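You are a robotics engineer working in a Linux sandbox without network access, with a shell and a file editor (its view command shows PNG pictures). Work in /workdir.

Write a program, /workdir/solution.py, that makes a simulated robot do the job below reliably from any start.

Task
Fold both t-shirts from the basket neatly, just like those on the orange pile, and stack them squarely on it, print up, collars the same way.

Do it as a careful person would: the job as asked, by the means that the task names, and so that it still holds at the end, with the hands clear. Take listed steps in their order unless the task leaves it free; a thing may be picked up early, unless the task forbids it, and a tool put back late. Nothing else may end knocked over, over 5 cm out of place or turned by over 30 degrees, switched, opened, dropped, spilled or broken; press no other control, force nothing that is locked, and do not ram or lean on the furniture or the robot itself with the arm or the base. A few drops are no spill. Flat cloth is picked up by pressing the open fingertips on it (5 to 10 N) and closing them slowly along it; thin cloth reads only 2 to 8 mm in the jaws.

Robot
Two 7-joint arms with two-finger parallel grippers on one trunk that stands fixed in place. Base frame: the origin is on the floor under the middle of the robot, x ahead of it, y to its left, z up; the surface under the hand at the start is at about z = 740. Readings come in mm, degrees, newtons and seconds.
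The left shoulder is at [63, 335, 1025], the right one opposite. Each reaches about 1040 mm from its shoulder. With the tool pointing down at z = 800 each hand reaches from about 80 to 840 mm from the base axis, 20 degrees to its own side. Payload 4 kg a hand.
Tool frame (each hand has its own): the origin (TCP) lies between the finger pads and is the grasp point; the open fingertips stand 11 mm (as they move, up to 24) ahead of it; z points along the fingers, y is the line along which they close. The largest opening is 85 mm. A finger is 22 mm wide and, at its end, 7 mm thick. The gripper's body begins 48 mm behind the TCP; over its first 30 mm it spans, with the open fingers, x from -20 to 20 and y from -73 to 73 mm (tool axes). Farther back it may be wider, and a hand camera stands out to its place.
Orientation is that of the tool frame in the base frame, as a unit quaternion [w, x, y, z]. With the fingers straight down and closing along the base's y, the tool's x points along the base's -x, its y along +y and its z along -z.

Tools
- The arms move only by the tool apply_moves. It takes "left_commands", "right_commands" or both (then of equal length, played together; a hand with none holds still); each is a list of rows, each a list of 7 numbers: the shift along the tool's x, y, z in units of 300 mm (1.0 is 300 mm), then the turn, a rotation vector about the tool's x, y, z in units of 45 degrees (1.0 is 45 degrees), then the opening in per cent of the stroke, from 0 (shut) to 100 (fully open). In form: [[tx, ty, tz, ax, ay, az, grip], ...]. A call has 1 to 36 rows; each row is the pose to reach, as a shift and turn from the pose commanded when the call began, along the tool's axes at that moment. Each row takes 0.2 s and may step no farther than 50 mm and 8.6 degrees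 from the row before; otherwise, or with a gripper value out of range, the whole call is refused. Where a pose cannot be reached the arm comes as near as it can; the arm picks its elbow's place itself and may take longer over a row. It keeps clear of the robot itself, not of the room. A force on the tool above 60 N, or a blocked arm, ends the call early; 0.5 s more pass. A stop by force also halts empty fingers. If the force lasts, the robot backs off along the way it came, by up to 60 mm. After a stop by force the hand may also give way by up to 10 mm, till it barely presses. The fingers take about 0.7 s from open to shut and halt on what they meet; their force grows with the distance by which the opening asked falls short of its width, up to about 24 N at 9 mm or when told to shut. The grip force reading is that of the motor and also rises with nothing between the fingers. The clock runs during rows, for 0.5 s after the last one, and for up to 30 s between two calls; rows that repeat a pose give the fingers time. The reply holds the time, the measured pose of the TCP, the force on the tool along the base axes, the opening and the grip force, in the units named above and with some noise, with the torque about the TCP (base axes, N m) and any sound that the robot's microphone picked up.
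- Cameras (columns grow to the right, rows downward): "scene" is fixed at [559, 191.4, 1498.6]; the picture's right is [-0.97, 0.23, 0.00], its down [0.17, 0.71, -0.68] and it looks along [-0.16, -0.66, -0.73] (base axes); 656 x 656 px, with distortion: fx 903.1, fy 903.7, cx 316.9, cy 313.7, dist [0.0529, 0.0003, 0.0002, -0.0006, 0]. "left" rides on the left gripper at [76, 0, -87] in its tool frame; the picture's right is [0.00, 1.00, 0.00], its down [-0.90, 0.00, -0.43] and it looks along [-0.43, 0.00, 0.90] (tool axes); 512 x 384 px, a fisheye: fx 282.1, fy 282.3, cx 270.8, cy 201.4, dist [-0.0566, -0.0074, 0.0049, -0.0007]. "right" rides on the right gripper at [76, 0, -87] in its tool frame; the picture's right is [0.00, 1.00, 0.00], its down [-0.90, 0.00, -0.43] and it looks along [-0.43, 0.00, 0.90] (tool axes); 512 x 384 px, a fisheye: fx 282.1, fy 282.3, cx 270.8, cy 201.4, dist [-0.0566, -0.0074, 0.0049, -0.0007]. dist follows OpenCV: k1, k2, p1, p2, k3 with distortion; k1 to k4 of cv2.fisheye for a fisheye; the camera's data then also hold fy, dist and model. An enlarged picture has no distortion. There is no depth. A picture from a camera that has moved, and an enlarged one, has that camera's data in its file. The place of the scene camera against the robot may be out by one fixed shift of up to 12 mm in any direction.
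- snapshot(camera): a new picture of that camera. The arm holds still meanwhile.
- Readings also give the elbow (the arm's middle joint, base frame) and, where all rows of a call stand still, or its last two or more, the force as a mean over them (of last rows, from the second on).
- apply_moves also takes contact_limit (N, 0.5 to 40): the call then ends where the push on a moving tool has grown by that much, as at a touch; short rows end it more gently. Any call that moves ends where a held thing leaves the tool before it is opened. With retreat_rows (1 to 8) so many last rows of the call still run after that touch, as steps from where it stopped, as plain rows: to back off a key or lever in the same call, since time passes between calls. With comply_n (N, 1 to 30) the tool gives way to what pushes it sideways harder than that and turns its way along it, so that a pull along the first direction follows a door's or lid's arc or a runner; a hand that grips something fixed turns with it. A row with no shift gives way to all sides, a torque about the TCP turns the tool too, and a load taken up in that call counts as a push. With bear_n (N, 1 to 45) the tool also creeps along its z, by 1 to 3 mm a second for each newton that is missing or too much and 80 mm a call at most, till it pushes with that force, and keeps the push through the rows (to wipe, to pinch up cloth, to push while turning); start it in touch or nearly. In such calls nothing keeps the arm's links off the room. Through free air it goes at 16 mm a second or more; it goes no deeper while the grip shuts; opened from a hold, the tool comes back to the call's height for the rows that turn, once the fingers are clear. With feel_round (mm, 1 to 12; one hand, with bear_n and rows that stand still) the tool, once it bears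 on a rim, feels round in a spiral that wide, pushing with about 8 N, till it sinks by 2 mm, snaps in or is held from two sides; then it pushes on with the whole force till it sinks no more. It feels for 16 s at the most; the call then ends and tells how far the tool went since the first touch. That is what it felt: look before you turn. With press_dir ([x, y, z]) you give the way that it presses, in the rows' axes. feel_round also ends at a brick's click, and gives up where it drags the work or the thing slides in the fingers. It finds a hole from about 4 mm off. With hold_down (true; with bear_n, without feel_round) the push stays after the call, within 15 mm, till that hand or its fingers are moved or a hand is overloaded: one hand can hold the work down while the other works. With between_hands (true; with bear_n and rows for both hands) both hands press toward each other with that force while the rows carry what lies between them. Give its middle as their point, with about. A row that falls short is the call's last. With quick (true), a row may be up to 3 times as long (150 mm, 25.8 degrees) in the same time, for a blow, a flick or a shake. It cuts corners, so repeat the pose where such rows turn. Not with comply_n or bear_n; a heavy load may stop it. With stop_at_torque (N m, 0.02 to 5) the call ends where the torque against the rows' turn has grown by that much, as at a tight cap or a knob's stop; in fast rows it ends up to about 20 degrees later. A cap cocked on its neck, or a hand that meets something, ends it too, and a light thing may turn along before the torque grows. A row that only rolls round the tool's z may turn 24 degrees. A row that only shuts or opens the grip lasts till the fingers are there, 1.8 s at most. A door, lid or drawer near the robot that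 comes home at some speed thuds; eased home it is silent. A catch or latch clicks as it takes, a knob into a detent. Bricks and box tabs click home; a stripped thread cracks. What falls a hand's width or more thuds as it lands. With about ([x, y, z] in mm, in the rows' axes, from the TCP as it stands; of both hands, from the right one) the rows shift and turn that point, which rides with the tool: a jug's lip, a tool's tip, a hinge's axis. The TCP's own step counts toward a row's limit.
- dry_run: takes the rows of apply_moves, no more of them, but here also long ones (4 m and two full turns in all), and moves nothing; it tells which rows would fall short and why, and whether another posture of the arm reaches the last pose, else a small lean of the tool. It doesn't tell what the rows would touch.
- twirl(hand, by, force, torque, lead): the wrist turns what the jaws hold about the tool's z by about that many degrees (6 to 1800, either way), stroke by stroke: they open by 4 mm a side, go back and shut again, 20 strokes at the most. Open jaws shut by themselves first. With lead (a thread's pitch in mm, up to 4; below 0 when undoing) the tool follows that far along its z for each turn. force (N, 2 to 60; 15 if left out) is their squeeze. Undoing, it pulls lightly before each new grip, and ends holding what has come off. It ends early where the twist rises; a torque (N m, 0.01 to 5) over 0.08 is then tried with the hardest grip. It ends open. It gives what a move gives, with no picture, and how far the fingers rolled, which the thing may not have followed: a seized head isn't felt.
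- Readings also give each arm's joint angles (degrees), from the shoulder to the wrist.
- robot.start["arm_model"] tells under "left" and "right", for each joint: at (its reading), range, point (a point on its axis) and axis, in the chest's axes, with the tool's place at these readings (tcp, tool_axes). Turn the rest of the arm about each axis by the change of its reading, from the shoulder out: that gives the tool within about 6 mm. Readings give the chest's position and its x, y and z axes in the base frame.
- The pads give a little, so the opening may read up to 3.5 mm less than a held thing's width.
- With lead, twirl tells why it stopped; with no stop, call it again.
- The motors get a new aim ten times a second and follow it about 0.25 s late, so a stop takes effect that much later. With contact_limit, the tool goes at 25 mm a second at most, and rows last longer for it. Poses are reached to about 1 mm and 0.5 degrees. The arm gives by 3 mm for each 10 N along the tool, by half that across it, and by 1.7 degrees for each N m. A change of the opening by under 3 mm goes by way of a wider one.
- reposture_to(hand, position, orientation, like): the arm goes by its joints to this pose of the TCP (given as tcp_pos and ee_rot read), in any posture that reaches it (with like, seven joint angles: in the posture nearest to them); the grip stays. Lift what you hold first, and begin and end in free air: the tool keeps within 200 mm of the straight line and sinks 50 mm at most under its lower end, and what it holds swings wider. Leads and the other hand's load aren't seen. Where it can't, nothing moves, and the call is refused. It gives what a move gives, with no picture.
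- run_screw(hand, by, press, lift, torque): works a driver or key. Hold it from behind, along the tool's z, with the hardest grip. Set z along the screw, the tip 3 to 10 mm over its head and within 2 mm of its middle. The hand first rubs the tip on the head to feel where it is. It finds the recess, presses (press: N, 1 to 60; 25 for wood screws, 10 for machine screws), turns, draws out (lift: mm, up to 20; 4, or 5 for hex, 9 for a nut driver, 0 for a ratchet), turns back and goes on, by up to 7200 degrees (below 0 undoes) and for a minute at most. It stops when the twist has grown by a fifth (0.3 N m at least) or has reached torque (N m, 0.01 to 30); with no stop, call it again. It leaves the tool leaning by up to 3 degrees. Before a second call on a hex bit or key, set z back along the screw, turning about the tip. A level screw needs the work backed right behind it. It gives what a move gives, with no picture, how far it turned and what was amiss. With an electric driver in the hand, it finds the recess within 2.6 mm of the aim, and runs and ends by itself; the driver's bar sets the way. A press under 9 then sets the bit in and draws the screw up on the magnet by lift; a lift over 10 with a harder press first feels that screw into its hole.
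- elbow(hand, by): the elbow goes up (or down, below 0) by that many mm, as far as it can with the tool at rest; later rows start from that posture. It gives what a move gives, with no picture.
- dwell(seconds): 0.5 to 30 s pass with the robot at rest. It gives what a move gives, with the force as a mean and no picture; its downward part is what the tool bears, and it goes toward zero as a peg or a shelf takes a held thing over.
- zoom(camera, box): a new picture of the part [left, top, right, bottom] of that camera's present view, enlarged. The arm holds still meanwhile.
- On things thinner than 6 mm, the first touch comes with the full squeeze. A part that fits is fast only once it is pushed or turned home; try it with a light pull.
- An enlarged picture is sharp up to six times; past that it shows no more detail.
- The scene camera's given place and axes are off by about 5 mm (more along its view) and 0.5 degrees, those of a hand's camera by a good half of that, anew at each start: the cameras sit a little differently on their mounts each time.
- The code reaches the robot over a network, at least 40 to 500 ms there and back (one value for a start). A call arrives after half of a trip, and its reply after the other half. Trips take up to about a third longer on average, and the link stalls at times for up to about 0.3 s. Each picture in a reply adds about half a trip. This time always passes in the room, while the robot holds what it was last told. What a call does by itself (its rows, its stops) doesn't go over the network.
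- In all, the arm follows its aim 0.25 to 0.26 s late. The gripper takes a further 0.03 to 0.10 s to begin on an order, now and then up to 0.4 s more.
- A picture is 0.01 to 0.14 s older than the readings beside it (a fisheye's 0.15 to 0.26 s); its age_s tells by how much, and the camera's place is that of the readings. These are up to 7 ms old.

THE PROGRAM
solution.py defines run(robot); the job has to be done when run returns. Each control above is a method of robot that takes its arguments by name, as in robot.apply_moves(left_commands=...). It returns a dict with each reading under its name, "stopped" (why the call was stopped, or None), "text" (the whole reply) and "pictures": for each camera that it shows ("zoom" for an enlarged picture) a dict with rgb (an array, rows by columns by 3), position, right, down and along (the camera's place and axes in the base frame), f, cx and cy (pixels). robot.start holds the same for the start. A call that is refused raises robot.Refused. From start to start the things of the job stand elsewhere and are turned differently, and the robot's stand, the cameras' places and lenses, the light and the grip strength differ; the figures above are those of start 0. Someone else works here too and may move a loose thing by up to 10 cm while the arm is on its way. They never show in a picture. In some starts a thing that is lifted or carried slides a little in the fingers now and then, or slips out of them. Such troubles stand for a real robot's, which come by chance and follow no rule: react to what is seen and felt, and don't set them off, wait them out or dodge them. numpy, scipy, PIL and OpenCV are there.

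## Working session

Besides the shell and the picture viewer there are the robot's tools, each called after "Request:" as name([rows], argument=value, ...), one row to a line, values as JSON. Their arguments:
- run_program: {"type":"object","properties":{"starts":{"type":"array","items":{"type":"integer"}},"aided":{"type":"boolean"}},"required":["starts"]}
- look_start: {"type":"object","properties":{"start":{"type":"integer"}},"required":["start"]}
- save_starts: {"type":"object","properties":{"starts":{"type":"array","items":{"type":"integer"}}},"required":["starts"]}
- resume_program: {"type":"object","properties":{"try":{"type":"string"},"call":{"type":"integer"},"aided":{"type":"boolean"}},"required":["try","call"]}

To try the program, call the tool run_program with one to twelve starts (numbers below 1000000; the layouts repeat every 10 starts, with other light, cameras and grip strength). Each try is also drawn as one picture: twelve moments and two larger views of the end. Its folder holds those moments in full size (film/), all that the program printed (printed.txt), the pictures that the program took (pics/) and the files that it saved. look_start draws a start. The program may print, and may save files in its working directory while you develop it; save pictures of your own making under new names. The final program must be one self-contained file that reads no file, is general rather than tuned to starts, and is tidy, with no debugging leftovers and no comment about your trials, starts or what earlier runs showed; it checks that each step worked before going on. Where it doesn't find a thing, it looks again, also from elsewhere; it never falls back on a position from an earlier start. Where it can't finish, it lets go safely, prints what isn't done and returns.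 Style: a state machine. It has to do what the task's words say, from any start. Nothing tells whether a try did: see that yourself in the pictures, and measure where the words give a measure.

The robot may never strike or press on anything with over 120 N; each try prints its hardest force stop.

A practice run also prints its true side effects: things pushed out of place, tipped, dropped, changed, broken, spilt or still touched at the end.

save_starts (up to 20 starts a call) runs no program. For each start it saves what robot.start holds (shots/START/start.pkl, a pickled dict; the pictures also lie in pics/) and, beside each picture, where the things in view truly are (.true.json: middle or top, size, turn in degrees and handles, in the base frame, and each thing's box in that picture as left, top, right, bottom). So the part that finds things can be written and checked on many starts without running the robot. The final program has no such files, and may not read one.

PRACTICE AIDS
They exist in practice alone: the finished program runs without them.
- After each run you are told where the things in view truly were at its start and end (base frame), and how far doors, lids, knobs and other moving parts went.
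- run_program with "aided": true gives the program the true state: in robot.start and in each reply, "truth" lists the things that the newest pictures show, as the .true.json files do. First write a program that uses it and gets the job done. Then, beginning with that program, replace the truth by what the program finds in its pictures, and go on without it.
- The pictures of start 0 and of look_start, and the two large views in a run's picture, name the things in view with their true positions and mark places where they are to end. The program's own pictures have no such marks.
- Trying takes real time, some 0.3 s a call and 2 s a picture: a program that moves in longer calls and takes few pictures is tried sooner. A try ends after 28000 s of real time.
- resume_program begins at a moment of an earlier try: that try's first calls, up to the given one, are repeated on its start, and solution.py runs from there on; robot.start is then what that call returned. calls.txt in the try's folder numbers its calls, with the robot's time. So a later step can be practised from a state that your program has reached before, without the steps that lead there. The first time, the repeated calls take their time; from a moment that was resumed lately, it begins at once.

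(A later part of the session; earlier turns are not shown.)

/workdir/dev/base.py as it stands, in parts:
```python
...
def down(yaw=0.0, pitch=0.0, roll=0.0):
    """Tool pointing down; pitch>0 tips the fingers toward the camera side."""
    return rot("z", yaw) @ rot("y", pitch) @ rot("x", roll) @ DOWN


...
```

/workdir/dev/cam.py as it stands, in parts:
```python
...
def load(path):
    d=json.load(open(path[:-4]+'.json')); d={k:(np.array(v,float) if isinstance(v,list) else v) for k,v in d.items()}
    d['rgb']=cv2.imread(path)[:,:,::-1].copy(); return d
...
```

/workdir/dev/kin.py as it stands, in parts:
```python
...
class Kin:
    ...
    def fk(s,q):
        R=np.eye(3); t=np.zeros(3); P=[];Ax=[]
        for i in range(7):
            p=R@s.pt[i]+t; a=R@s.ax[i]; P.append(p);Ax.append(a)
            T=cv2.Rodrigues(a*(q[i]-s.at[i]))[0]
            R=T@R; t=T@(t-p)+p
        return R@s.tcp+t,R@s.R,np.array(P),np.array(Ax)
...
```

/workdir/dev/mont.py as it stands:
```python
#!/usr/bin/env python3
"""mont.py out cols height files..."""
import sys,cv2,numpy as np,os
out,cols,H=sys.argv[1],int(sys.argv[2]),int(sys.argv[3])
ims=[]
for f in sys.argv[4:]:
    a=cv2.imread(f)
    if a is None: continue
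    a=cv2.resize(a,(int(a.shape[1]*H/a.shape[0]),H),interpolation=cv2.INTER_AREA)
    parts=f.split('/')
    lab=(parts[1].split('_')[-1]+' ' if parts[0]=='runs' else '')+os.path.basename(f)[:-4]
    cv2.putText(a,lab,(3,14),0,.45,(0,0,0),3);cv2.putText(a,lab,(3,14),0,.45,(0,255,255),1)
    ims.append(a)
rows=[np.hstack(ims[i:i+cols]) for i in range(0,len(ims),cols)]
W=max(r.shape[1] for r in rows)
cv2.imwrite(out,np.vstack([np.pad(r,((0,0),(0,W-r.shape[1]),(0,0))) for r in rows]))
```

```bash
mkdir -p /workdir/src; cd /workdir; cat > src/a_motion.py <<'E'
"""Folds the t-shirts from the basket and stacks them on the pile.

Lengths are in mm and angles in degrees, in the base frame. A hand's pose is the row
[x, y, z, yaw, lean_x, lean_y, opening]: the place of the shut fingertips, the heading of
the camera's side of the hand, and the way in which the fingers tilt from straight down.
"""
import itertools
import time  #D
from dataclasses import dataclass

import cv2
import numpy as np
from scipy import ndimage
from scipy.optimize import least_squares, minimize
from scipy.spatial.transform import Rotation

T0 = time.time()  #D
np.set_printoptions(precision=1, suppress=True, linewidth=200)  #D
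HANDS = ("left", "right")
SIDE = {"left": 1, "right": -1}
OTHER = {"left": "right", "right": "left"}
SHOULDER = {hand: np.array([60.0, 330.0 * SIDE[hand], 1025.0]) for hand in HANDS}
UPPER_ARM, FOREARM, HAND_LENGTH = 421.0, 314.4, 333.5
TIP = 24.0                      # from the TCP to the shut fingertips
TABLE = 740.0
HOVER = TABLE + 135             # above all that lies on the table
UP = np.array([0.0, 0.0, 1.0])

# Balls that cover a hand: along the tool's x, back from the fingertips, radius.
HAND_BALLS = np.array([[0, 15, 16], [0, 55, 30], [0, 100, 42], [0, 150, 46], [0, 210, 46],
                       [0, 270, 46], [0, 333, 52], [76, 111, 34], [-48, 165, 34]], float)
LINK_STEPS = np.linspace(0, 1, 6)[:-1]
BALL_RADII = np.r_[HAND_BALLS[:, 2], np.full(2 * len(LINK_STEPS), 50.0)]


class Setback(Exception):
    """A step did not work; the job lets go, looks again and goes on from what it sees."""


# ---------------------------------------------------------------- geometry

def unit(angle):
    return np.array([np.cos(np.radians(angle)), np.sin(np.radians(angle))])


def heading(vector):
    return float(np.degrees(np.arctan2(vector[1], vector[0])))


def wrap(angle, period=360.0):
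    return (angle + period / 2) % period - period / 2


def length(vectors):
    return np.linalg.norm(vectors, axis=-1)


def pose(xy, z, yaw, lean=(0, 0), opening=0):
    return np.array([xy[0], xy[1], z, yaw, lean[0], lean[1], opening], float)


@dataclass
class Frame:
    """A place on the table. Its coordinates run across (to the right) and along its heading."""
    origin: np.ndarray
    angle: float

    def axes(self):
        return np.array([unit(self.angle - 90), unit(self.angle)])

    def world(self, points):
        return self.origin + np.asarray(points, float) @ self.axes()

    def local(self, points):
        return (np.asarray(points, float) - self.origin) @ self.axes().T

    def way(self, across, along):
        return np.array([across, along], float) @ self.axes()


# ---------------------------------------------------------------- arm model

def tool_axes(poses):
    poses = np.atleast_2d(poses)
    zero = np.zeros(len(poses))
    lean = Rotation.from_rotvec(np.c_[poses[:, 5], -poses[:, 4], zero], degrees=True)
    yaw = Rotation.from_rotvec(np.c_[zero, zero, poses[:, 3]], degrees=True)
    return (lean * yaw).as_matrix() * [1, -1, -1]


def arm_shape(hand, poses):
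    """Ball centres, shoulder-to-wrist distance and joint angles, with the elbow on top."""
    poses = np.atleast_2d(poses)
    axes, shoulder = tool_axes(poses), SHOULDER[hand]
    wrist = poses[:, :3] - HAND_LENGTH * axes[:, :, 2]
    reach = length(wrist - shoulder)
    out = (wrist - shoulder) / reach[:, None]
    level = np.cross(UP, out)
    level /= length(level)[:, None]
    along = np.minimum((reach**2 + UPPER_ARM**2 - FOREARM**2) / (2 * reach), UPPER_ARM)
    upper = along[:, None] * out + np.sqrt(UPPER_ARM**2 - along**2)[:, None] * np.cross(out, level)
    fore = wrist - shoulder - upper
    balls = np.concatenate([
        poses[:, None, :3] + HAND_BALLS[:, :1] * axes[:, None, :, 0] - HAND_BALLS[:, 1:2] * axes[:, None, :, 2],
        shoulder + LINK_STEPS[:, None] * upper[:, None],
        shoulder + upper[:, None] + LINK_STEPS[:, None] * fore[:, None]], axis=1)

    ahead = np.cross(level, UP)
    fore /= length(fore)[:, None]
    seen = np.stack([np.cross(level, fore), level, fore], axis=1) @ (axes * [-1, -1, 1])
    sign = np.where(seen[:, 0, 2] < 0, -1, 1)
    lift = np.arctan2((upper * ahead).sum(1), upper[:, 2])
    bend = np.arctan2((fore * ahead).sum(1), fore[:, 2]) % (2 * np.pi) - lift
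    joints = np.degrees(np.c_[
        -SIDE[hand] * np.arctan2(out[:, 1], out[:, 0]), lift, 0 * lift, bend,
        SIDE[hand] * np.arctan2(sign * seen[:, 1, 2], sign * seen[:, 0, 2]),
        sign * np.arccos(np.clip(seen[:, 2, 2], -1, 1)),
        SIDE[hand] * np.arctan2(sign * seen[:, 2, 1], -sign * seen[:, 2, 0])])
    return balls, reach, joints


def strain(paths, wall):
    """By how much each pose of the paths comes too near a limit, the wall or the other arm."""
    excess, shapes = [], []
    for hand, path in paths.items():
        balls, reach, joints = arm_shape(hand, path)
        shapes.append(balls)
        excess += [(reach - 700) / 2, (295 - reach) / 2, np.abs(joints[:, 5]) - 106,
                   (wall + 30 - (balls[..., 1] - BALL_RADII).min(1)) / 3]
    if len(shapes) == 2:
        gaps = length(shapes[0][:, :, None] - shapes[1][:, None]) - BALL_RADII - BALL_RADII[:, None]
        excess.append((60 - gaps.min((1, 2))) / 5)
    return np.maximum(excess, 0).ravel()


def fit_paths(paths, wall, on_table=True):
    """Leans the hands as little as the arms need and picks the side of each camera.

    With on_table, the first pose keeps both fingertips level. Gives the paths and their strain.
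    """
    def leaned(start, change):
        result = {hand: path.copy() for hand, path in start.items()}
        for path, extra in zip(result.values(), change.reshape(len(start), -1, 2)):
            path[:, 4:6] += extra
        return result

    def residuals(change, start):
        trial = leaned(start, change)
        uneven = [on_table * path[0, 4:6] @ unit(path[0, 3] + 90) / 3 for path in trial.values()]
        jerks = np.diff(change.reshape(len(start), -1, 2), axis=1).ravel()
        return np.r_[change / 40, jerks / 15, uneven, strain(trial, wall)]

    best = None
    for flips in itertools.product((0, 180), repeat=len(paths)):
        start = {hand: np.array(path) + [0, 0, 0, flip, 0, 0, 0] for (hand, path), flip in zip(paths.items(), flips)}
        found = least_squares(residuals, np.zeros(2 * sum(map(len, start.values()))), args=(start,),
                              x_scale=10, max_nfev=25, ftol=1e-3)
        trial, cost = leaned(start, found.x), found.cost
        for hand, path in trial.items():
            joints = arm_shape(hand, path)[2]
            roll = np.abs(np.unwrap(wrap(joints[:, 6] + joints[:, 4] * np.cos(np.radians(joints[:, 5]))), period=360))
            cost += roll.max() / 200 + (max(0, roll.max() - 135) / 8)**2
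        if best is None or cost < best[0]:
            best = cost, trial
    return best[1], strain(best[1], wall).max()


# ---------------------------------------------------------------- moving

@dataclass
class Grip:
    """Where jaws close on the table. At an edge only the outer finger moves, coming from `out`."""
    spot: np.ndarray
    out: float
    width: float = 38.0
    at_edge: bool = True
    floor: float = TABLE + 2

    def start(self, lean=(0, 0)):
        return pose(self.spot, self.floor, self.out + 90, lean)

    def stance(self, shut, opening, z):
        """The pose, turned like `shut`, in which the lowest corner of the open fingers is at z."""
        axes = tool_axes(shut)[0]
        drawn_back = 56.8 - np.sqrt(57**2 - (opening / 2 - 5.1)**2)
        place = np.r_[self.spot + self.at_edge * unit(self.out) * opening / 2, z] + drawn_back * axes[:, 2]
        place[2] += abs(axes[2, 1]) * (opening / 2 + 7) + abs(axes[2, 0]) * 9
        return np.r_[place, shut[3:6], opening]


class Arms:
    """The two arms, with the pose that each was last told to take."""

    def __init__(self, robot):
        self.robot = robot
        self.reply = robot.start
        self.aim = {hand: self.measured(hand, 0.0, min(self.opening(hand), 85.0)) for hand in HANDS}

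    def opening(self, hand):
        return self.reply[hand + "_opening"]

    def force(self, hand):
        return np.array(self.reply[hand + "_ft_force"], float)

    def holds(self, hand):
        return self.aim[hand][6] == 0 and self.opening(hand) > 0.75

    def measured(self, hand, near_yaw, opening):
        w, x, y, z = self.reply[hand + "_ee_rot"]
        axes = Rotation.from_quat([x, y, z, w]).as_matrix()
        fingers = axes[:, 2]
        lean = unit(heading(fingers)) * np.degrees(np.arctan2(length(fingers[:2]), -fingers[2]))
        yaw = heading(Rotation.from_rotvec([-lean[1], lean[0], 0], degrees=True).apply(axes[:, 0]))
        tip = np.array(self.reply[hand + "_tcp_pos"], float) + TIP * fingers
        return pose(tip, tip[2], near_yaw + wrap(yaw - near_yaw), lean, opening)

    def follow(self, paths, step=40.0, **options):
        """Moves the hands together through their lists of poses."""
        keys = {hand: np.vstack([self.aim[hand], path]) for hand, path in paths.items()}
        counts = 1
        for key in keys.values():
            key[0, 3] = key[1, 3] + wrap(key[0, 3] - key[1, 3])
            change = np.diff(key, axis=0)
            counts = np.maximum(counts, np.ceil(np.maximum(length(change[:, :3]) / step, length(change[:, 3:6]) / 7)))
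        marks = np.r_[0, np.cumsum(counts)]
        times = np.arange(1, marks[-1] + 1)
        rows = {hand: np.array([np.interp(times, marks, column) for column in key.T]).T for hand, key in keys.items()}
        for first in range(0, len(times), 36):
            self.play({hand: row[first:first + 36] for hand, row in rows.items()}, options)

    def play(self, paths, options):
        commands = {}
        for hand, path in paths.items():
            begin, axes = tool_axes(self.aim[hand])[0], tool_axes(path)
            shifts = (path[:, :3] - TIP * axes[:, :, 2] - self.aim[hand][:3] + TIP * begin[:, 2]) @ begin
            turns = Rotation.from_matrix(begin.T @ axes).as_rotvec(degrees=True)
            commands[hand + "_commands"] = np.c_[shifts / 300, turns / 45, np.clip(path[:, 6] / 0.85, 0, 100)].tolist()
        t, t0 = time.time(), self.reply["time_s"]  #D
        self.reply = self.robot.apply_moves(**commands, **options)
        cut_short = self.reply["stopped"] or "short by" in self.reply["text"]
        note = ""  #D
        for hand, path in paths.items():
            goal, force = path[-1], self.force(hand)
            reached = self.measured(hand, goal[3], goal[6])
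            note += f" | {hand[0]} {reached[:6]} err {reached[:3] - goal[:3]} o {self.opening(hand)} F {force}"  #D
            pressing = length(force) > 3
            if pressing:
                fingers = tool_axes(reached)[0, :, 2]
                reached[:3] -= 0.15 * (force + fingers * (force @ fingers))
            last_step = goal - (path[-2] if len(path) > 1 else self.aim[hand])
            settled = length(last_step[:3]) < 15 and length(wrap(last_step[3:6])) < 2 and not pressing
            self.aim[hand] = goal + (1.0 if cut_short else 0.6 * settled) * (reached - goal)
        print(f"  {self.reply['time_s']:.1f}: {len(path)} rows {self.reply['time_s'] - t0:.1f}s/{time.time() - t:.0f}", self.reply["stopped"] or "", note, *[l for l in self.reply["text"].split("\n") if not l.startswith(("left_", "right_", "chest", "time_s")) and "allow a turn" not in l])  #D
        if cut_short and "contact_limit" not in options:
            if max(length(self.aim[hand][:3] - path[-1, :3]) for hand, path in paths.items()) > 8:
                raise Setback("a move fell short")

    def travel(self, goals):
        """Takes empty hands through free air, each with its elbow on top."""
        for hand in list(goals) * 2:
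            goal = goals[hand]
            if length(goal[:3] - self.aim[hand][:3]) + length(wrap(goal[3:6] - self.aim[hand][3:6])) < 4:
                continue
            axes = tool_axes(goal)[0]
            x, y, z, w = Rotation.from_matrix(axes).as_quat().tolist()
            t, t0 = time.time(), self.reply["time_s"]  #D
            try:
                self.reply = self.robot.reposture_to(hand=hand, position=(goal[:3] - TIP * axes[:, 2]).tolist(),
                                                     orientation=[w, x, y, z], like=arm_shape(hand, goal)[2][0].tolist())
            except self.robot.Refused as refusal:  #D
                print("  refused", hand, goal, refusal)  #D
                continue  #D
            except self.robot.Refused:
                continue
            reached = self.measured(hand, goal[3], self.aim[hand][6])
            print(f"  {self.reply['time_s']:.1f}: travel {self.reply['time_s'] - t0:.1f}s/{time.time() - t:.0f}", hand, goal, arm_shape(hand, goal)[2][0].round(), self.reply[hand + "_joint angles"], self.reply["stopped"] or "")  #D
            self.aim[hand] = reached if self.reply["stopped"] else np.r_[goal[:6], reached[6]]
            if self.reply["stopped"]:
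                raise Setback("an arm was stopped on its way")
        if any(length(goal[:3] - self.aim[hand][:3]) > 4 for hand, goal in goals.items()):
            raise Setback("an arm cannot get there")

    def pinch(self, grips, paths, push=6.0):
        """Presses the open fingertips down, closes them slowly and checks that each has cloth."""
        def stances(share, heights):
            return {hand: [grip.stance(paths[hand][0], part * grip.width, floor[hand] + z) for part, z in zip(share, heights)]
                    for hand, grip in grips.items()}

        floor = {hand: grip.floor for hand, grip in grips.items()}
        self.travel({hand: path[0] for hand, path in stances([1], [HOVER - TABLE]).items()})
        self.follow(stances([1] * 5, [125, 100, 65, 30, 23]))
        self.follow(stances([1] * 4, [8, 4, 0, 0]))
        for hand in grips:
            floor[hand] += 0.3 * (self.force(hand)[2] - push)
        self.follow(stances([*np.linspace(1, 0, 7), 0, 0], [0] * 7 + [3, 10]))
        self.check_hold(grips)

    def check_hold(self, hands):
        if not all(self.holds(hand) for hand in hands):
            raise Setback("a hand has no cloth")

E
cat > build.py <<'E'
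#!/usr/bin/env python3
"""build.py [--final] parts..."""
import sys,re
final='--final' in sys.argv
parts=[a for a in sys.argv[1:] if not a.startswith('--')]
t='\n'.join(open(p).read() for p in parts)
if final: t='\n'.join(l for l in t.split('\n') if not l.rstrip().endswith('#D'))
open('/workdir/solution.py','w').write(t); compile(t,'s','exec')
E
cat > dev/f1.py <<'E'

def arc(first, last, height, count=8):
    """Poses on a half ellipse from one pose to another, as a flap's edge goes round its fold."""
    turn = np.linspace(0, np.pi, count + 1)[1:, None]
    path = first + (last - first) * turn / np.pi
    path[:, :2] = first[:2] + (last[:2] - first[:2]) * (1 - np.cos(turn)) / 2
    path[:, 2] += height * np.sin(turn[:, 0])
    return list(path)

def stroke(last, way, far, opening=20):
    """Opens the jaws and draws them off along the cloth, which lays the pinched part flat."""
    return [last + [*(way * d), rise, 0, 0, 0, opening] for d, rise in ((2, 0), (7, 0), (far * .6, 0), (far, 3), (far, 80))]

def close_look(A, h, x, y, hd=0, z=1010):
    o = OTHER[h]
    A.travel({o: pose((380, 300 * SIDE[o]), 1000, 0)})
    p, _ = fit_paths({h: [pose((x, y), z, hd, 12 * unit(hd), 85)]}, -640, False)
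    p[h][0, 3] = hd
    A.travel({h: p[h][0]}); A.follow(p)
    r = A.robot.zoom(camera=h, box=[130, 0, 410, 280])
    t = max([t for t in r["truth"] if t["name"] == "orange t-shirt"], key=lambda t: t["centre"][1])
    print("TRUTH", t["own_corners"], t["neck"], t["lies_open"], t["top_z"], t["corners"], "real", round(time.time() - T0))

def run(robot):
    A = Arms(robot)
    B = Frame(np.array([640., -66]), 0)     # origin at the fold edge
    P = Frame(np.array([407., 216]) - 106 * unit(20), 20); top = 782
    L = 168
    grips, paths = {}, {}
    for h in HANDS:
        s = -SIDE[h]
        g = grips[h] = Grip(B.world([s * 58, L]), B.angle, 66)
        def at(F, along, z, fwd=0):
            return pose(F.world([s * 60, along]), z, F.angle + 90, F.way(-s * 15, fwd))
        path = [g.start(B.way(-s * 15, 0)), at(B, L - 20, 820), at(B, L - 90, 900), at(B, 20, top + L + 50),
                at(P, 0, top + L + 50), at(P, 0, top + L + 10), at(P, 20, top + L - 15), at(P, .62 * L, top + .62 * L, -10), at(P, L - 15, top + 50, -20), at(P, L, top + 24, -25)]
        paths[h] = path + stroke(path[-1], unit(P.angle), 60, 30)
    paths, st = fit_paths(paths, -640); print(st, paths)
    A.pinch(grips, paths)
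    robot.snapshot(camera="scene")
    A.follow({h: p[1:6] for h, p in paths.items()})
    r = robot.snapshot(camera="scene"); print([t for t in r["truth"] if t["name"] == "orange t-shirt"])
    A.follow({h: p[6:] for h, p in paths.items()}, step=30)
    close_look(A, "left", 400, 210, 20)
    robot.snapshot(camera="scene")
E
python3 build.py src/a_motion.py dev/f1.py; python3 - <<'E'
import sys,time; sys.path.insert(0,'/workdir'); sys.path.insert(0,'/workdir/dev')
from solution import *
import pickle
from kin import Kin
st=pickle.load(open('/workdir/shots/0/start.pkl','rb'))
for h in HANDS:
  for p in (pose((500,100),800,30,(10,-20)),pose((600,-100),800,-100,(55,10))):
    b,r,j=arm_shape(h,p); t,R,_,_=Kin(st,h).fk(np.radians(j[0])); print(j,t+24*R[:,2],np.abs(R-tool_axes(p)[0]).max())
class R:
    start=st
    class Refused(Exception): pass
t=time.time()
try: run(R)
except AttributeError as e: print(e)
print(time.time()-t)
E
```

```text
[[ 16.9  33.8   0.  114.2 -45.8  22.6  -5.6]] [499.6  98.7 799.8] 2.9249534777509023e-05
[[ 60.8  59.4   0.   84.1  81.4  52.4 -24.4]] [598.7 -99.9 799.5] 4.452232137763801e-05
[[ 54.8  62.1   0.   49.2  19.9  80.4 -30.2]] [498.7 100.6 799.6] 0.0001962190944447828
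[[  33.9   49.     0.   130.   -23.9  -54.9 -109.8]] [599.3 -98.8 799.7] 0.0001565562509708851
0.49896795757837253 {'left': array([[ 808. ,   -8. ,  742. ,   90. ,   11. ,  -42. ,    0. ],
       [ 788. ,   -6. ,  820. ,   90. ,    8.8,  -33.9,    0. ],
       [ 718. ,   -6. ,  900. ,   90. ,    5.8,  -27.7,    0. ],
       [ 660. ,   -6. , 1000. ,   90. ,    3.7,  -23.4,    0. ],
       [ 286.9,  236.1, 1000. ,  110. ,    7.4,  -19.6,    0. ],
       [ 286.9,  236.1,  960. ,  110. ,    6.6,  -17.9,    0. ],
       [ 305.7,  243. ,  935. ,  110. ,    6.1,  -16.9,    0. ],
       [ 384.7,  271.8,  886.2,  110. ,   -3.5,  -19.7,    0. ],
       [ 430.6,  288.5,  832. ,  110. ,  -13.2,  -22.4,    0. ],
       [ 444.7,  293.6,  806. ,  110. ,  -18. ,  -23.5,    0. ],
       [ 446.6,  294.3,  806. ,  110. ,  -18.2,  -23.1,   30. ],
       [ 451.3,  296. ,  806. ,  110. ,  -18.3,  -22.8,   30. ],
       [ 478.6,  305.9,  806. ,  110. ,  -18.3,  -22.6,   30. ],
       [ 501.1,  314.1,  809. ,  110. ,  -18.3,  -22.5,   30. ],
       [ 501.1,  314.1,  886. ,  110. ,  -18.3,  -22.4,   30. ]]), 'right': array([[ 808. , -124. ,  742. ,  270. ,    8.8,   29.6,    0. ],
       [ 788. , -126. ,  820. ,  270. ,    6.6,   25. ,    0. ],
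       [ 718. , -126. ,  900. ,  270. ,    4.8,   21.6,    0. ],
       [ 660. , -126. , 1000. ,  270. ,    3.7,   19.3,    0. ],
       [ 327.9,  123.4, 1000. ,  290. ,   -2. ,   17.2,    0. ],
       [ 327.9,  123.4,  960. ,  290. ,   -2.2,   16.9,    0. ],
       [ 346.7,  130.2,  935. ,  290. ,   -1.9,   17.4,    0. ],
       [ 425.8,  159. ,  886.2,  290. ,  -10.4,   15. ,    0. ],
       [ 471.7,  175.7,  832. ,  290. ,  -18.2,   12.9,    0. ],
       [ 485.8,  180.8,  806. ,  290. ,  -20.4,   13.2,    0. ],
       [ 487.7,  181.5,  806. ,  290. ,  -20. ,   13.3,   30. ],
       [ 492.4,  183.2,  806. ,  290. ,  -18.4,   14.5,   30. ],
       [ 519.6,  193.1,  806. ,  290. ,  -15.5,   16.9,   30. ],
       [ 542.2,  201.3,  809. ,  290. ,  -12.4,   19.6,   30. ],
       [ 542.2,  201.3,  886. ,  290. ,  -10.6,   21.3,   30. ]])}
type object 'R' has no attribute 'reposture_to'
2.0515341758728027
```

```bash
cd /workdir; cat >> src/a_motion.py <<'E'
    def release(self, ways, width=50.0):
        """Opens the finger on the side `way` of each hand, so that the pinched cloth falls flat."""
        paths = {}
        for hand, way in ways.items():
            here, axes = self.aim[hand], tool_axes(self.aim[hand])[0]
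            aside = axes[:, 1] * np.sign(axes[:2, 1] @ way)
            steps = [(0.2, 0, 0), (0.55, 0, 0), (1, 0, 0), (1, 3, 0), (1, 14, 0), (1, 30, 0), (1, 30, 40), (1, 30, 80)]
            paths[hand] = [here + np.r_[aside * part * width / 2 - back * axes[:, 2] + rise * UP, 0, 0, 0, part * width]
                           for part, back, rise in steps]
        self.follow(paths)

E
python3 - <<'E'
t=open('/workdir/dev/f1.py').read()
t=t[:t.index('def run')]
open('/workdir/dev/f0.py','w').write(t)
E
cat > dev/f1.py <<'E'
def run(robot):
    A = Arms(robot)
    S = Frame(np.array([818., -74]), 180)
    D = Frame(np.array([680., -74]), 180)
    grips, paths = {}, {}
    for h in HANDS:
        s = SIDE[h]
        g = grips[h] = Grip(S.world([s * 62, 390]), S.angle, 44)
        def at(F, along, z, fwd=0):
            return pose(F.world([s * 63, along]), z, F.angle + 90, F.way(-s * 15, fwd))
        paths[h] = [g.start(S.way(-s * 15, 0)), at(S, 400, 765), at(D, 388, 770)] + arc(at(D, 388, 770), at(D, 36, 764, 30), 110)
    paths, st = fit_paths(paths, -640); print(st, paths)
    A.pinch(grips, paths)
    robot.snapshot(camera="left")
    A.follow({h: p[1:] for h, p in paths.items()})
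    robot.snapshot(camera="left")
    A.release({h: -unit(D.angle) for h in HANDS})
    close_look(A, "left", 520, -74, 0)

    B = Frame(np.array([680. - 205, -74]), 0)     # origin at the fold edge
    P = Frame(np.array([407., 216]) - 103 * unit(20), 20); top = 782
    L = 165
    grips, paths = {}, {}
    for h in HANDS:
        s = -SIDE[h]
        g = grips[h] = Grip(B.world([s * 58, L]), B.angle, 56)
        def at(F, along, z, fwd=0):
            return pose(F.world([s * 60, along]), z, F.angle + 90, F.way(-s * 15, fwd))
        paths[h] = [g.start(B.way(-s * 15, 0)), at(B, L - 20, 820), at(B, L - 90, 900), at(B, 20, top + L + 50),
                at(P, 0, top + L + 50), at(P, 0, top + L + 10), at(P, 20, top + L - 15), at(P, .62 * L, top + .62 * L, -10), at(P, L - 15, top + 50, -20), at(P, L, top + 20, -30)]
    paths, st = fit_paths(paths, -640); print(st, paths)
    A.pinch(grips, paths)
    robot.snapshot(camera="left")
    A.follow({h: p[1:4] for h, p in paths.items()})
    r = robot.snapshot(camera="scene"); print([t for t in r["truth"] if t["name"] == "orange t-shirt"])
    A.follow({h: p[4:6] for h, p in paths.items()})
    A.follow({h: p[6:] for h, p in paths.items()}, step=30)
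    robot.snapshot(camera="left")
    A.release({h: unit(P.angle) for h in HANDS}, 60)
    close_look(A, "left", 350, 195, 20)
    robot.snapshot(camera="scene")
E
python3 build.py src/a_motion.py dev/f0.py dev/f1.py
```

```text
(no output)
```

Request:
resume_program(try="011_start5", call=69, aided=true)

```text
start 5: the program crashed; ended at 169 s after 9 calls; force stops 0; side effects: none; picture: runs/013_start5/film.png
truly, at the start (base frame, mm): orange t-shirt middle [571.0, -463.0, 770.0], its own corners (two of the hem, then the upper outer ends) [[553.0, -455.0, 745.0], [587.0, -514.0, 745.0], [609.0, -550.0, 749.0], [505.0, -390.0, 745.0]], the middle of its top edge [571.0, -578.0, 745.0], 24% lying open; orange t-shirt middle [332.0, -470.0, 766.0], its own corners (two of the hem, then the upper outer ends) [[383.0, -464.0, 749.0], [364.0, -472.0, 746.0], [294.0, -413.0, 745.0], [416.0, -549.0, 745.0]], the middle of its top edge [284.0, -515.0, 746.0], 23% lying open; shirt basket middle [456.0, -479.0, 765.0], turned -90.0 degrees; folded orange t-shirt middle [407.0, 216.0, 771.0], turned -70.0 degrees; folded orange t-shirt middle [416.0, 225.0, 750.0], turned -72.0 degrees
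truly, at the end (base frame, mm): orange t-shirt middle [571.0, -463.0, 770.0], its own corners (two of the hem, then the upper outer ends) [[553.0, -455.0, 745.0], [587.0, -514.0, 745.0], [609.0, -550.0, 749.0], [505.0, -390.0, 745.0]], the middle of its top edge [571.0, -578.0, 745.0], 24% lying open; orange t-shirt middle [574.0, -80.0, 754.0], its own corners (two of the hem, then the upper outer ends) [[684.0, -56.0, 756.0], [686.0, -115.0, 761.0], [550.0, -89.0, 745.0], [532.0, -34.0, 757.0]], the middle of its top edge [670.0, -82.0, 753.0], 26% lying open; folded orange t-shirt middle [407.0, 216.0, 771.0], turned -70.0 degrees; folded orange t-shirt middle [416.0, 225.0, 750.0], turned -72.0 degrees; shirt basket middle [456.0, -479.0, 765.0], turned -90.0 degrees
 ,  -19.2,   17.2,    0. ]])}
  146.7: travel 6.0s/5 left [406.  -12.7 877.6 450.    0.  -18.4  44. ] [  34.   26.    0.  106.  -24.   40. -107.] [35.4, 26.0, 1.7, 105.7, -25.1, 40.6, -105.8] 
  151.0: travel 4.3s/5 right [ 406.  -135.4  877.2  270.    -0.1   15.3   44. ] [ 17.  20.   0. 116. -22.  42. -91.] [16.6, 19.6, -0.2, 115.6, -22.0, 42.6, -90.8] 
  152.6: 5 rows 1.6s/3   | l [407.6 -10.4 765.1 449.8  -0.1 -18.5] err [ 1.6  2.3 -0.5] o 44.5 F [-0.5 -0.8 -0.6] | r [ 404.5 -134.7  767.9  270.    -0.2   15.4] err [-1.5  0.7  2.7] o 44.2 F [0.1 0.2 0.1]
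  153.9: 4 rows 1.3s/10   | l [406.  -13.9 743.7 449.9   0.1 -18.5] err [ 0.  -1.2  1.1] o 44.5 F [0.8 0.4 2.6] | r [ 406.8 -134.6  743.2  270.1    0.1   15.4] err [0.8 0.7 1. ] o 44.2 F [-0.5 -0.1  5. ]
  156.8: 9 rows 2.9s/49   | l [426.1 -12.6 754.8 450.3   0.4 -18.4] err [-1.9 -0.6  1. ] o 2.8 F [-0.7  0.3 -0.3] | r [ 429.3 -135.   752.6  270.     0.    15.3] err [ 1.3  1.  -1.4] o 6.5 F [-0.2  1.1 -0.7]
  161.8: 21 rows 5.0s/83   | l [644.  -10.7 762.5 449.9 -14.4 -21.4] err [-0.   0.3 -1.5] o 2.8 F [ 0.6 -0.7  0.9] | r [ 645.1 -136.8  764.6  269.8  -19.2   17.2] err [1.1 0.2 0.6] o 3.9 F [0.2 1.  0.6]
  168.8: 8 rows 7.0s/67   | l [674.4  -2.4 853.2 449.9 -13.9 -21.6] err [ -1.   -1.2 -11.9] o 49.6 F [-0.7  0.1  0. ] | r [ 676.2 -148.2  830.   269.9  -18.9   17.4] err [ -1.2  -3.8 -32.9] o 50.1 F [-1.2  0.7  0.2] left hand out of reach, approached as far as the arm can: row 8 (row 8: joint 4 at its end (1 is at the shoulder); short by 10.0 mm and 0.0 degrees) right hand out of reach, approached as far as the arm can: row 8 (row 8: joint 4 at its end (1 is at the shoulder); short by 31.0 mm and 0.0 degrees)
Traceback (most recent call last):
  File "solution.py", line 354, in run
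    A.release({h: -unit(D.angle) for h in HANDS})
    ~~~~~~~~~^^^^^^^^^^^^^^^^^^^^^^^^^^^^^^^^^^^^
  File "solution.py", line 311, in release
    self.follow(paths)
    ~~~~~~~~~~~^^^^^^^
  File "solution.py", line 229, in follow
    self.play({hand: row[first:first + 36] for hand, row in rows.items()}, options)
    ~~~~~~~~~^^^^^^^^^^^^^^^^^^^^^^^^^^^^^^^^^^^^^^^^^^^^^^^^^^^^^^^^^^^^^^^^^^^^^^
  File "solution.py", line 256, in play
    raise Setback("a move fell short")
<run_path>.Setback: a move fell short
```

```bash
cd /workdir; python3 - <<'E'
t=open('src/a_motion.py').read()
a=t.index('def fit_paths'); b=t.index('# ---------------------------------------------------------------- moving')
t=t[:a]+'''def ease(paths, wall, first="free"):
    """Leans the hands as little as the arms need. Gives the paths and a cost.

    The first pose may be "free", "fixed", or "level": with both fingertips at one height.
    """
    def leaned(change):
        result = {hand: np.array(path) for hand, path in paths.items()}
        for path, extra in zip(result.values(), change):
            path[:, 4:6] += extra
        return result

    def residuals(flat):
        change = flat.reshape(shape)
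        trial = leaned(change)
        uneven = [path[0, 4:6] @ unit(path[0, 3] + 90) / 3 for path in trial.values() if first == "level"]
        return np.r_[flat / 40, np.diff(change, axis=1).ravel() / 15, uneven,
                     change[:, 0].ravel() * 5 * (first == "fixed"), strain(trial, wall)]

    shape = len(paths), max(map(len, paths.values())), 2
    found = least_squares(residuals, np.zeros(np.prod(shape)), x_scale=10, max_nfev=25, ftol=1e-3)
    return leaned(found.x.reshape(shape)), found.cost


def fit_paths(paths, wall):
    """Eases paths that begin with a pinch, with the best side for each camera. Gives them and their strain."""
    choices = []
    for flips in itertools.product((0, 180), repeat=len(paths)):
        turned = {hand: np.array(path) + [0, 0, 0, flip, 0, 0, 0] for (hand, path), flip in zip(paths.items(), flips)}
        eased, cost = ease(turned, wall, "level")
        for hand, path in eased.items():
            joints = arm_shape(hand, path)[2]
            roll = np.abs(np.unwrap(wrap(joints[:, 6] + joints[:, 4] * np.cos(np.radians(joints[:, 5]))), period=360)).max()
            cost += roll / 200 + (max(0, roll - 135) / 8)**2
        choices.append((cost, eased))
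    best = min(choices, key=lambda choice: choice[0])[1]
    return best, strain(best, wall).max()


'''+t[b:]
t=t.replace('''        self.reply = robot.start
''','''        self.reply = robot.start
        self.wall = -640.0      # y of the wall on the right
''')
t=t.replace('''steps = [(0.2, 0, 0), (0.55, 0, 0), (1, 0, 0), (1, 3, 0), (1, 14, 0), (1, 30, 0), (1, 30, 40), (1, 30, 80)]''','''steps = [(0, 0, 0), (0.2, 0, 0), (0.55, 0, 0), (1, 0, 0), (1, 4, 0), (1, 14, 4), (1, 20, 25), (1, 20, 60), (1, 20, 95)]''')
t=t.replace('''        self.follow(paths)

''','''        self.follow({hand: path[1:] for hand, path in ease(paths, self.wall, "fixed")[0].items()})

''')
open('src/a_motion.py','w').write(t)
t=open('dev/f0.py').read()
t=t.replace('fit_paths({h: [pose((x, y), z, hd, 12 * unit(hd), 85)]}, -640, False)','ease({h: [pose((x, y), z, hd, 12 * unit(hd), 85)]}, -640)')
open('dev/f0.py','w').write(t)
t=open('dev/f1.py').read()
a=t.index('    S = Frame'); b=t.index('    close_look(A, "left", 520')
open('dev/f2.py','w').write(t[:a]+t[b:])
E
python3 build.py src/a_motion.py dev/f0.py dev/f2.py; tail -3 runs/013_start5/calls.txt
```

```text
76 161.8 s apply_moves
77 161.8 s snapshot
78 168.8 s apply_moves
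```

Request:
resume_program(try="013_start5", call=78, aided=true)

```text
start 5: the program ran to its end; ended at 218 s after 21 calls; force stops 0; side effects: none; picture: runs/014_start5/film.png
truly, at the start (base frame, mm): orange t-shirt middle [571.0, -463.0, 770.0], its own corners (two of the hem, then the upper outer ends) [[553.0, -455.0, 745.0], [587.0, -514.0, 745.0], [609.0, -550.0, 749.0], [505.0, -390.0, 745.0]], the middle of its top edge [571.0, -578.0, 745.0], 24% lying open; orange t-shirt middle [332.0, -470.0, 766.0], its own corners (two of the hem, then the upper outer ends) [[383.0, -464.0, 749.0], [364.0, -472.0, 746.0], [294.0, -413.0, 745.0], [416.0, -549.0, 745.0]], the middle of its top edge [284.0, -515.0, 746.0], 23% lying open; shirt basket middle [456.0, -479.0, 765.0], turned -90.0 degrees; folded orange t-shirt middle [407.0, 216.0, 771.0], turned -70.0 degrees; folded orange t-shirt middle [416.0, 225.0, 750.0], turned -72.0 degrees
truly, at the end (base frame, mm): orange t-shirt middle [571.0, -463.0, 770.0], its own corners (two of the hem, then the upper outer ends) [[553.0, -455.0, 745.0], [587.0, -514.0, 745.0], [609.0, -550.0, 749.0], [505.0, -390.0, 745.0]], the middle of its top edge [571.0, -578.0, 745.0], 24% lying open; orange t-shirt middle [406.0, 215.0, 796.0], its own corners (two of the hem, then the upper outer ends) [[496.0, 279.0, 790.0], [523.0, 210.0, 797.0], [396.0, 199.0, 786.0], [349.0, 247.0, 795.0]], the middle of its top edge [501.0, 241.0, 799.0], 25% lying open; folded orange t-shirt middle [416.0, 219.0, 771.0], turned -71.0 degrees; folded orange t-shirt middle [419.0, 227.0, 750.0], turned -73.0 degrees; shirt basket middle [456.0, -479.0, 765.0], turned -90.0 degrees
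o 56.8 F [-0.1  0.4  4. ] | r [ 668.7 -131.1  745.8  270.    -0.3   18.4] err [ 0.7 -0.6  5.4] o 56.5 F [-0.9 -2.2  7.2]
  195.9: 9 rows 2.4s/29   | l [640.4 -15.2 754.3  90.   -0.2 -18.2] err [0.4 0.8 0.1] o 7.2 F [-0.5  0.   0.2] | r [ 641.4 -131.   757.7  270.     0.2   18.5] err [1.4 1.  2.6] o 6.1 F [-1.4  0.6  0.9]
  198.9: 8 rows 3.0s/31   | l [497.  -15.6 997.4  90.    0.7 -17. ] err [ 2.  -1.6  0.4] o 7.2 F [ 0.  -0.1 -1. ] | r [ 495.9 -131.8  993.1  269.9    0.4   17.8] err [ 0.9  2.2 -3.9] o 6.1 F [ 0.6  0.1 -0.1]
[{'name': 'orange t-shirt', 'centre': [571.0, -463.0, 770.0], 'corners': [[471.0, -372.0, 751.0], [537.0, -573.0, 752.0], [682.0, -498.0, 749.0], [633.0, -384.0, 775.0]], 'top_z': 817.0, 'own_corners': [[553.0, -455.0, 745.0], [587.0, -514.0, 745.0], [609.0, -550.0, 749.0], [505.0, -390.0, 745.0]], 'lies_open': 0.24, 'neck': [571.0, -578.0, 745.0]}, {'name': 'orange t-shirt', 'centre': [492.0, -70.0, 917.0], 'corners': [[446.0, 9.0, 856.0], [449.0, -133.0, 842.0], [516.0, -159.0, 994.0], [511.0, 4.0, 994.0]], 'top_z': 1037.0, 'own_corners': [[521.0, -40.0, 999.0], [499.0, -116.0, 1005.0], [516.0, -78.0, 894.0], [479.0, -26.0, 880.0]], 'lies_open': 0.1, 'neck': [495.0, -84.0, 1021.0]}]
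  202.3: 10 rows 3.4s/33   | l [291.7 234.9 953.7 109.9   5.9 -16.1] err [ 2.  -2.3 -3.3] o 7.2 F [-1.2  0.4 -0.2] | r [331.7 121.6 957.3 289.9  -3.7  17.6] err [ 1.  -2.8  0.3] o 6.1 F [-0.5 -0.6  0.7]
  205.1: 11 rows 2.8s/32   | l [444.2 292.1 802.2 110.2 -22.5 -25.1] err [-0.5 -1.5  0.2] o 6.7 F [ 0.4 -0.2  0. ] | r [487.  180.2 800.7 290.  -22.1  14.8] err [ 1.2 -0.7 -1.3] o 6.1 F [-0.2  0.3  0.5]
  207.6: 8 rows 2.5s/18   | l [476.3 305.5 900.4 110.2 -22.1 -25.1] err [-1.  -3.3  1.4] o 59.9 F [ 0.1  0.2 -0.1] | r [520.4 189.6 906.9 290.1 -15.5  20.8] err [ 0.6  2.5 -0.1] o 60.0 F [0.4 1.2 0.7]
  213.5: travel 5.9s/5 right [ 380. -300. 1000.    0.    0.    0.    0.] [  5.   4.   0. 107.  -0.  69.  -5.] [3.3, 3.7, -2.0, 107.0, 0.3, 69.2, -5.6] 
  216.3: travel 2.8s/3 left [ 350.   195.  1010.    20.    11.3    4.1   85. ] [ 35.  -3.  -0. 113.  11.  63. -60.] [32.0, -2.5, -2.8, 112.8, 10.9, 63.1, -59.1] 
  217.4: 1 rows 1.1s/1   | l [ 350.6  195.3 1009.8   20.    11.3    4.2] err [ 0.6  0.3 -0.2] o 84.9 F [ 0.6 -1.3  0.1]
TRUTH [[496.0, 279.0, 790.0], [523.0, 210.0, 797.0], [396.0, 199.0, 786.0], [349.0, 247.0, 795.0]] [501.0, 241.0, 799.0] 0.25 821.0 [[291.0, 271.0, 796.0], [350.0, 112.0, 816.0], [531.0, 164.0, 785.0], [466.0, 328.0, 792.0]] real 353
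```

```bash
cd /workdir; python3 dev/mont.py view/a.png 4 384 runs/013_start5/pics/*.png runs/014_start5/pics/*.png
```

```text
(no output)
```

View /workdir/view/a.png

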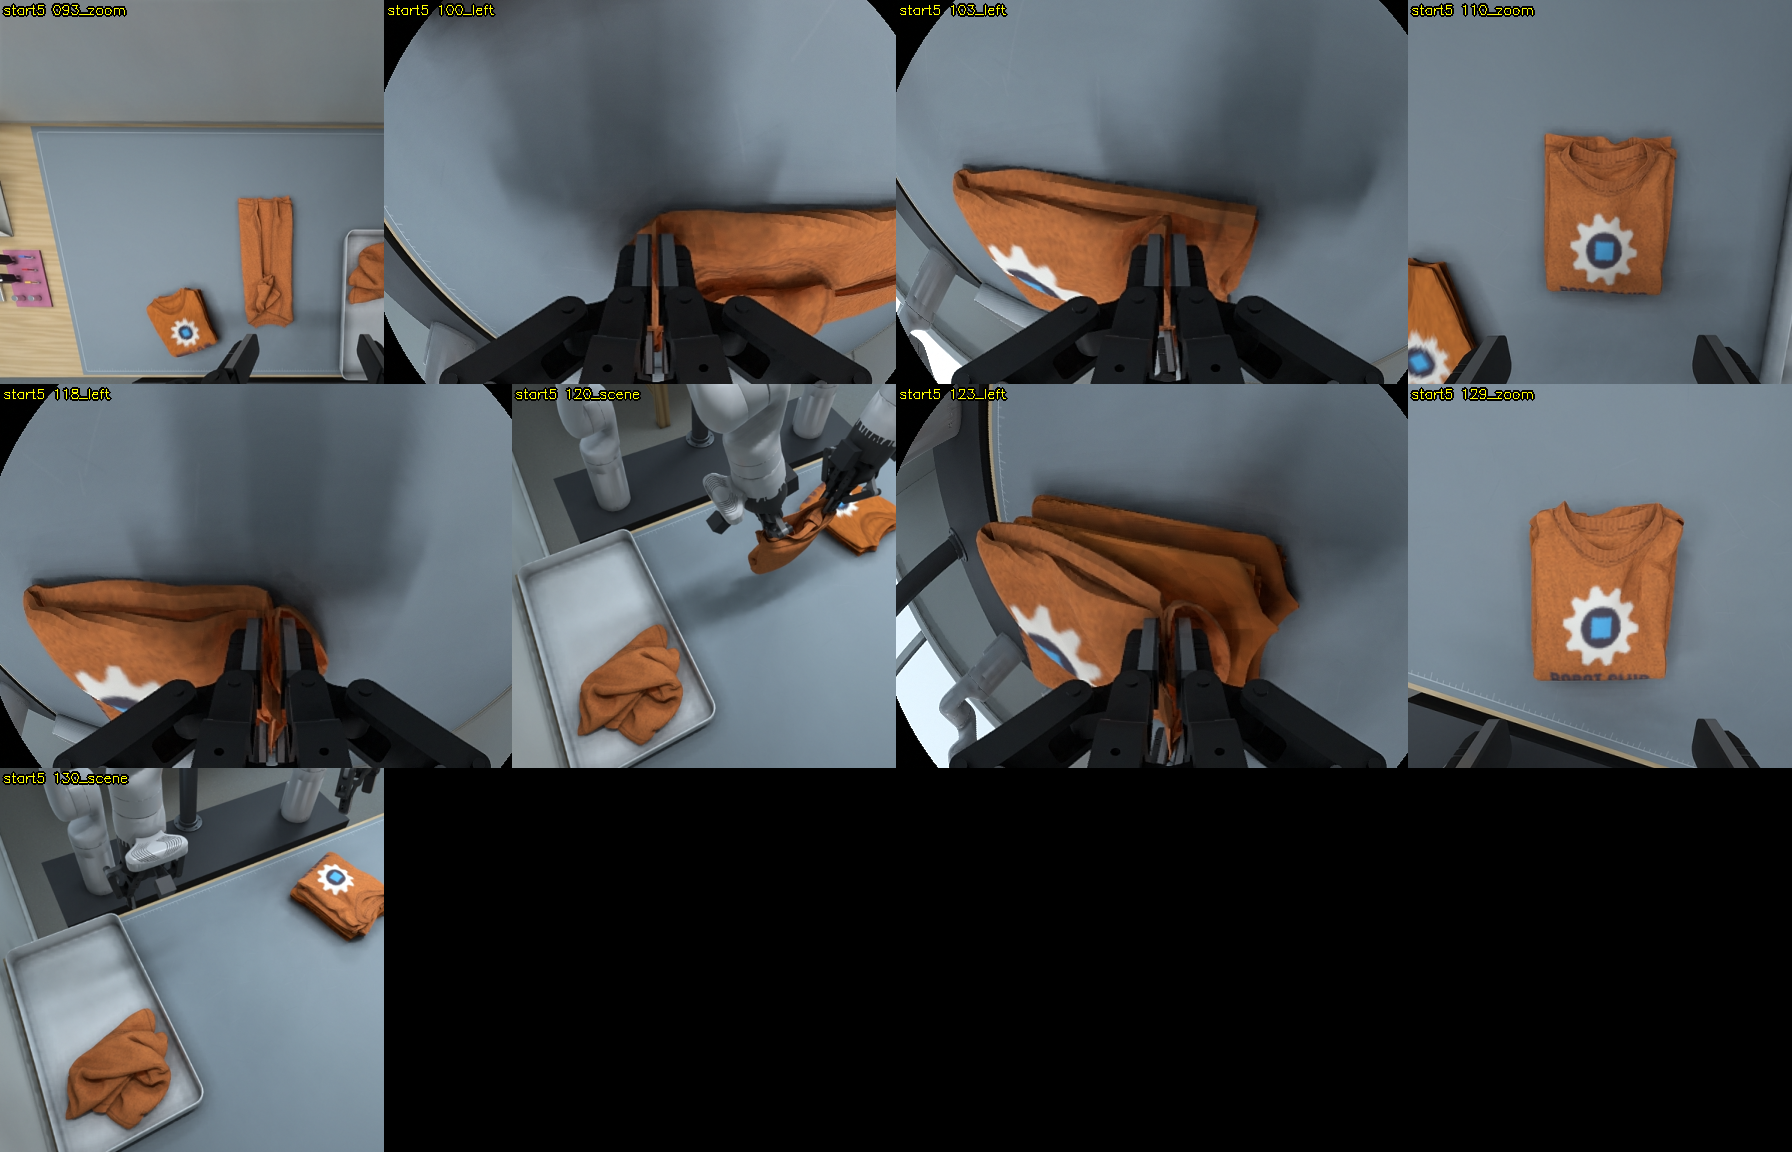

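```bash
cd /workdir
cat > dev/f3.py <<'E'
def run(robot):
    A = Arms(robot)
    S = Frame(np.array([814., -81]), 180)
    A.travel({h: pose((400, 280 * SIDE[h]), 1000, 0) for h in HANDS})
    for near in ("right", "left"):
        far, s = OTHER[near], SIDE[near]
        n = S.way(s * .51, .86)
        a = np.array([s * 172, 331]); b = np.array([s * 130, 36])
        grips = {near: Grip(S.world(a), heading(n), 36), far: Grip(S.world(b), heading(S.way(s, .25)), 38)}
        p = grips[near].start(); q = grips[far].start()
        paths = {near: [p] + arc(p + [0, 0, 10, 0, 0, 0, 0], pose(S.world([s * 188 - a[0], a[1]]), 760, p[3] - s * 118, 35 * S.way(s * .51, -.86)), 65),
                 far: [q] + arc(q + [0, 0, 14, 0, 0, 0, 0], pose(S.world([s * 184 - b[0], b[1]]), 760, q[3] - s * 28, S.way(s * 25, 0)), 28)}
        paths, st = fit_paths(paths, -640); print(st, paths)
        A.pinch(grips, paths)
        robot.snapshot(camera=near); robot.snapshot(camera=far)
        A.follow({h: p[1:] for h, p in paths.items()})
        robot.snapshot(camera=near); robot.snapshot(camera=far)
        A.release({near: S.way(-s * .51, .86), far: S.way(-s, 0)}, 40)
        close_look(A, far, 520, -81, 0, 1060)
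E
python3 build.py src/a_motion.py dev/f0.py dev/f3.py
```

```text
(no output)
```

Request:
resume_program(try="007_start5", call=45, aided=true)

```text
start 5: the program ran to its end; ended at 157 s after 32 calls; force stops 0; side effects: none; picture: runs/015_start5/film.png
truly, at the start (base frame, mm): orange t-shirt middle [571.0, -463.0, 770.0], its own corners (two of the hem, then the upper outer ends) [[553.0, -455.0, 745.0], [587.0, -514.0, 745.0], [609.0, -550.0, 749.0], [505.0, -390.0, 745.0]], the middle of its top edge [571.0, -578.0, 745.0], 24% lying open; orange t-shirt middle [332.0, -470.0, 766.0], its own corners (two of the hem, then the upper outer ends) [[383.0, -464.0, 749.0], [364.0, -472.0, 746.0], [294.0, -413.0, 745.0], [416.0, -549.0, 745.0]], the middle of its top edge [284.0, -515.0, 746.0], 23% lying open; shirt basket middle [456.0, -479.0, 765.0], turned -90.0 degrees; folded orange t-shirt middle [407.0, 216.0, 771.0], turned -70.0 degrees; folded orange t-shirt middle [416.0, 225.0, 750.0], turned -72.0 degrees
truly, at the end (base frame, mm): orange t-shirt middle [571.0, -463.0, 770.0], its own corners (two of the hem, then the upper outer ends) [[553.0, -455.0, 745.0], [587.0, -514.0, 745.0], [609.0, -550.0, 749.0], [505.0, -390.0, 745.0]], the middle of its top edge [571.0, -578.0, 745.0], 24% lying open; orange t-shirt middle [582.0, -83.0, 749.0], its own corners (two of the hem, then the upper outer ends) [[802.0, -53.0, 759.0], [807.0, -122.0, 756.0], [484.0, -39.0, 753.0], [513.0, -104.0, 789.0]], the middle of its top edge [382.0, -82.0, 742.0], 48% lying open; folded orange t-shirt middle [407.0, 216.0, 771.0], turned -70.0 degrees; folded orange t-shirt middle [416.0, 225.0, 750.0], turned -72.0 degrees
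ht': array([[778. ,  49. , 742. , 374. ,  19.7,   5.1,   0. ],
       [778. ,  46.1, 767.2, 370.5,  17.7,   8.7,   0. ],
       [778. ,  37.9, 776.8, 367. ,  15.6,  11.8,   0. ],
       [778. ,  25.5, 783.4, 363.5,  13.6,  14.5,   0. ],
       [778. ,  11. , 786. , 360. ,  11.5,  17.2,   0. ],
       [778. ,  -3.5, 784.4, 356.5,   9.6,  20.1,   0. ],
       [778. , -15.9, 778.8, 353. ,   8. ,  23.2,   0. ],
       [778. , -24.1, 770.2, 349.5,   6.9,  26.1,   0. ],
       [778. , -27. , 760. , 346. ,   6.3,  28.9,   0. ]])}
  130.5: travel 3.7s/4 left [467.5 100.1 876.2 419.3  -1.3  -2.3  36. ] [ 28.  30.   0.  95.  -3.  55. -85.] [28.7, 29.8, 1.7, 95.2, -3.9, 54.9, -84.4] 
  135.2: travel 4.7s/6 right [773.9  67.6 878.8 374.   19.7   5.1  38. ] [ 32.  68.   0.  20.   6.  72. -18.] [31.7, 68.5, 1.8, 19.3, 4.5, 72.8, -17.9] 
  136.8: 5 rows 1.6s/6   | l [466.5  99.7 761.3 419.4  -1.4  -2. ] err [-1.  -0.5 -2.8] o 36.3 F [ 0.3 -0.7 -1. ] | r [773.1  67.5 768.4 374.   19.8   4.9] err [-0.8 -0.1  1.6] o 38.0 F [-0.5  0.6  0.1]
  138.2: 4 rows 1.4s/9   | l [467.7 101.1 741.8 419.3  -1.   -2.6] err [0.2 1.  0.7] o 36.3 F [-0.1  0.3  0.6] | r [774.2  68.3 744.9 374.   19.8   4.9] err [0.3 0.7 1.1] o 38.0 F [0.6 0.3 1.5]
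  141.1: 9 rows 2.9s/28   | l [482.4  90.5 751.9 419.4  -1.2  -2.1] err [-0.6 -0.5  1.2] o 3.7 F [-0.7 -0.1  0.2] | r [777.8  49.4 753.1 374.   19.5   5.4] err [-0.2  0.4 -0.7] o 3.3 F [-0.4  0.3 -0.5]
  146.6: 24 rows 5.5s/55   | l [484.6 -64.  760.2 301.3  31.9  12.9] err [1.6 1.  0.2] o 3.2 F [ 0.5 -0.4  0.3] | r [777.5 -27.2 758.4 346.1   6.1  28.9] err [-0.5 -0.2 -1.6] o 3.3 F [ 0.2 -0.8  0.4]
  149.3: 8 rows 2.7s/20   | l [460.4 -80.5 862.  301.2  32.3   9.5] err [ 1.8 -2.2  1.7] o 39.8 F [-0.6  0.2  0. ] | r [772.9 -54.5 862.7 346.2   6.3  30. ] err [ 1.5 -0.9  1.2] o 40.3 F [-0.1 -1.1 -0.2]
  152.6: travel 3.3s/3 left [ 380.  300. 1000.    0.    0.    0.    0.] [  5.   4.   0. 107.   0.  69.  -5.] [11.3, 3.5, 6.6, 107.3, -0.4, 69.2, -4.6] 
  155.3: travel 2.7s/3 right [ 520.  -81. 1060.    0.   12.    0.   85.] [ 33.  21.   0.  75.   7.  74. -34.] [31.9, 21.0, -0.5, 74.6, 6.7, 74.4, -33.5] 
  156.5: 1 rows 1.2s/2   | r [ 519.8  -81.3 1060.1    0.    11.8    0. ] err [-0.2 -0.3  0.1] o 85.1 F [ 0.9 -0.2  0.2]
TRUTH [[802.0, -53.0, 759.0], [807.0, -122.0, 756.0], [484.0, -39.0, 753.0], [513.0, -104.0, 789.0]] [382.0, -82.0, 742.0] 0.48 789.0 [[381.0, -12.0, 743.0], [389.0, -163.0, 748.0], [808.0, -156.0, 743.0], [808.0, 1.0, 745.0]] real 276
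```

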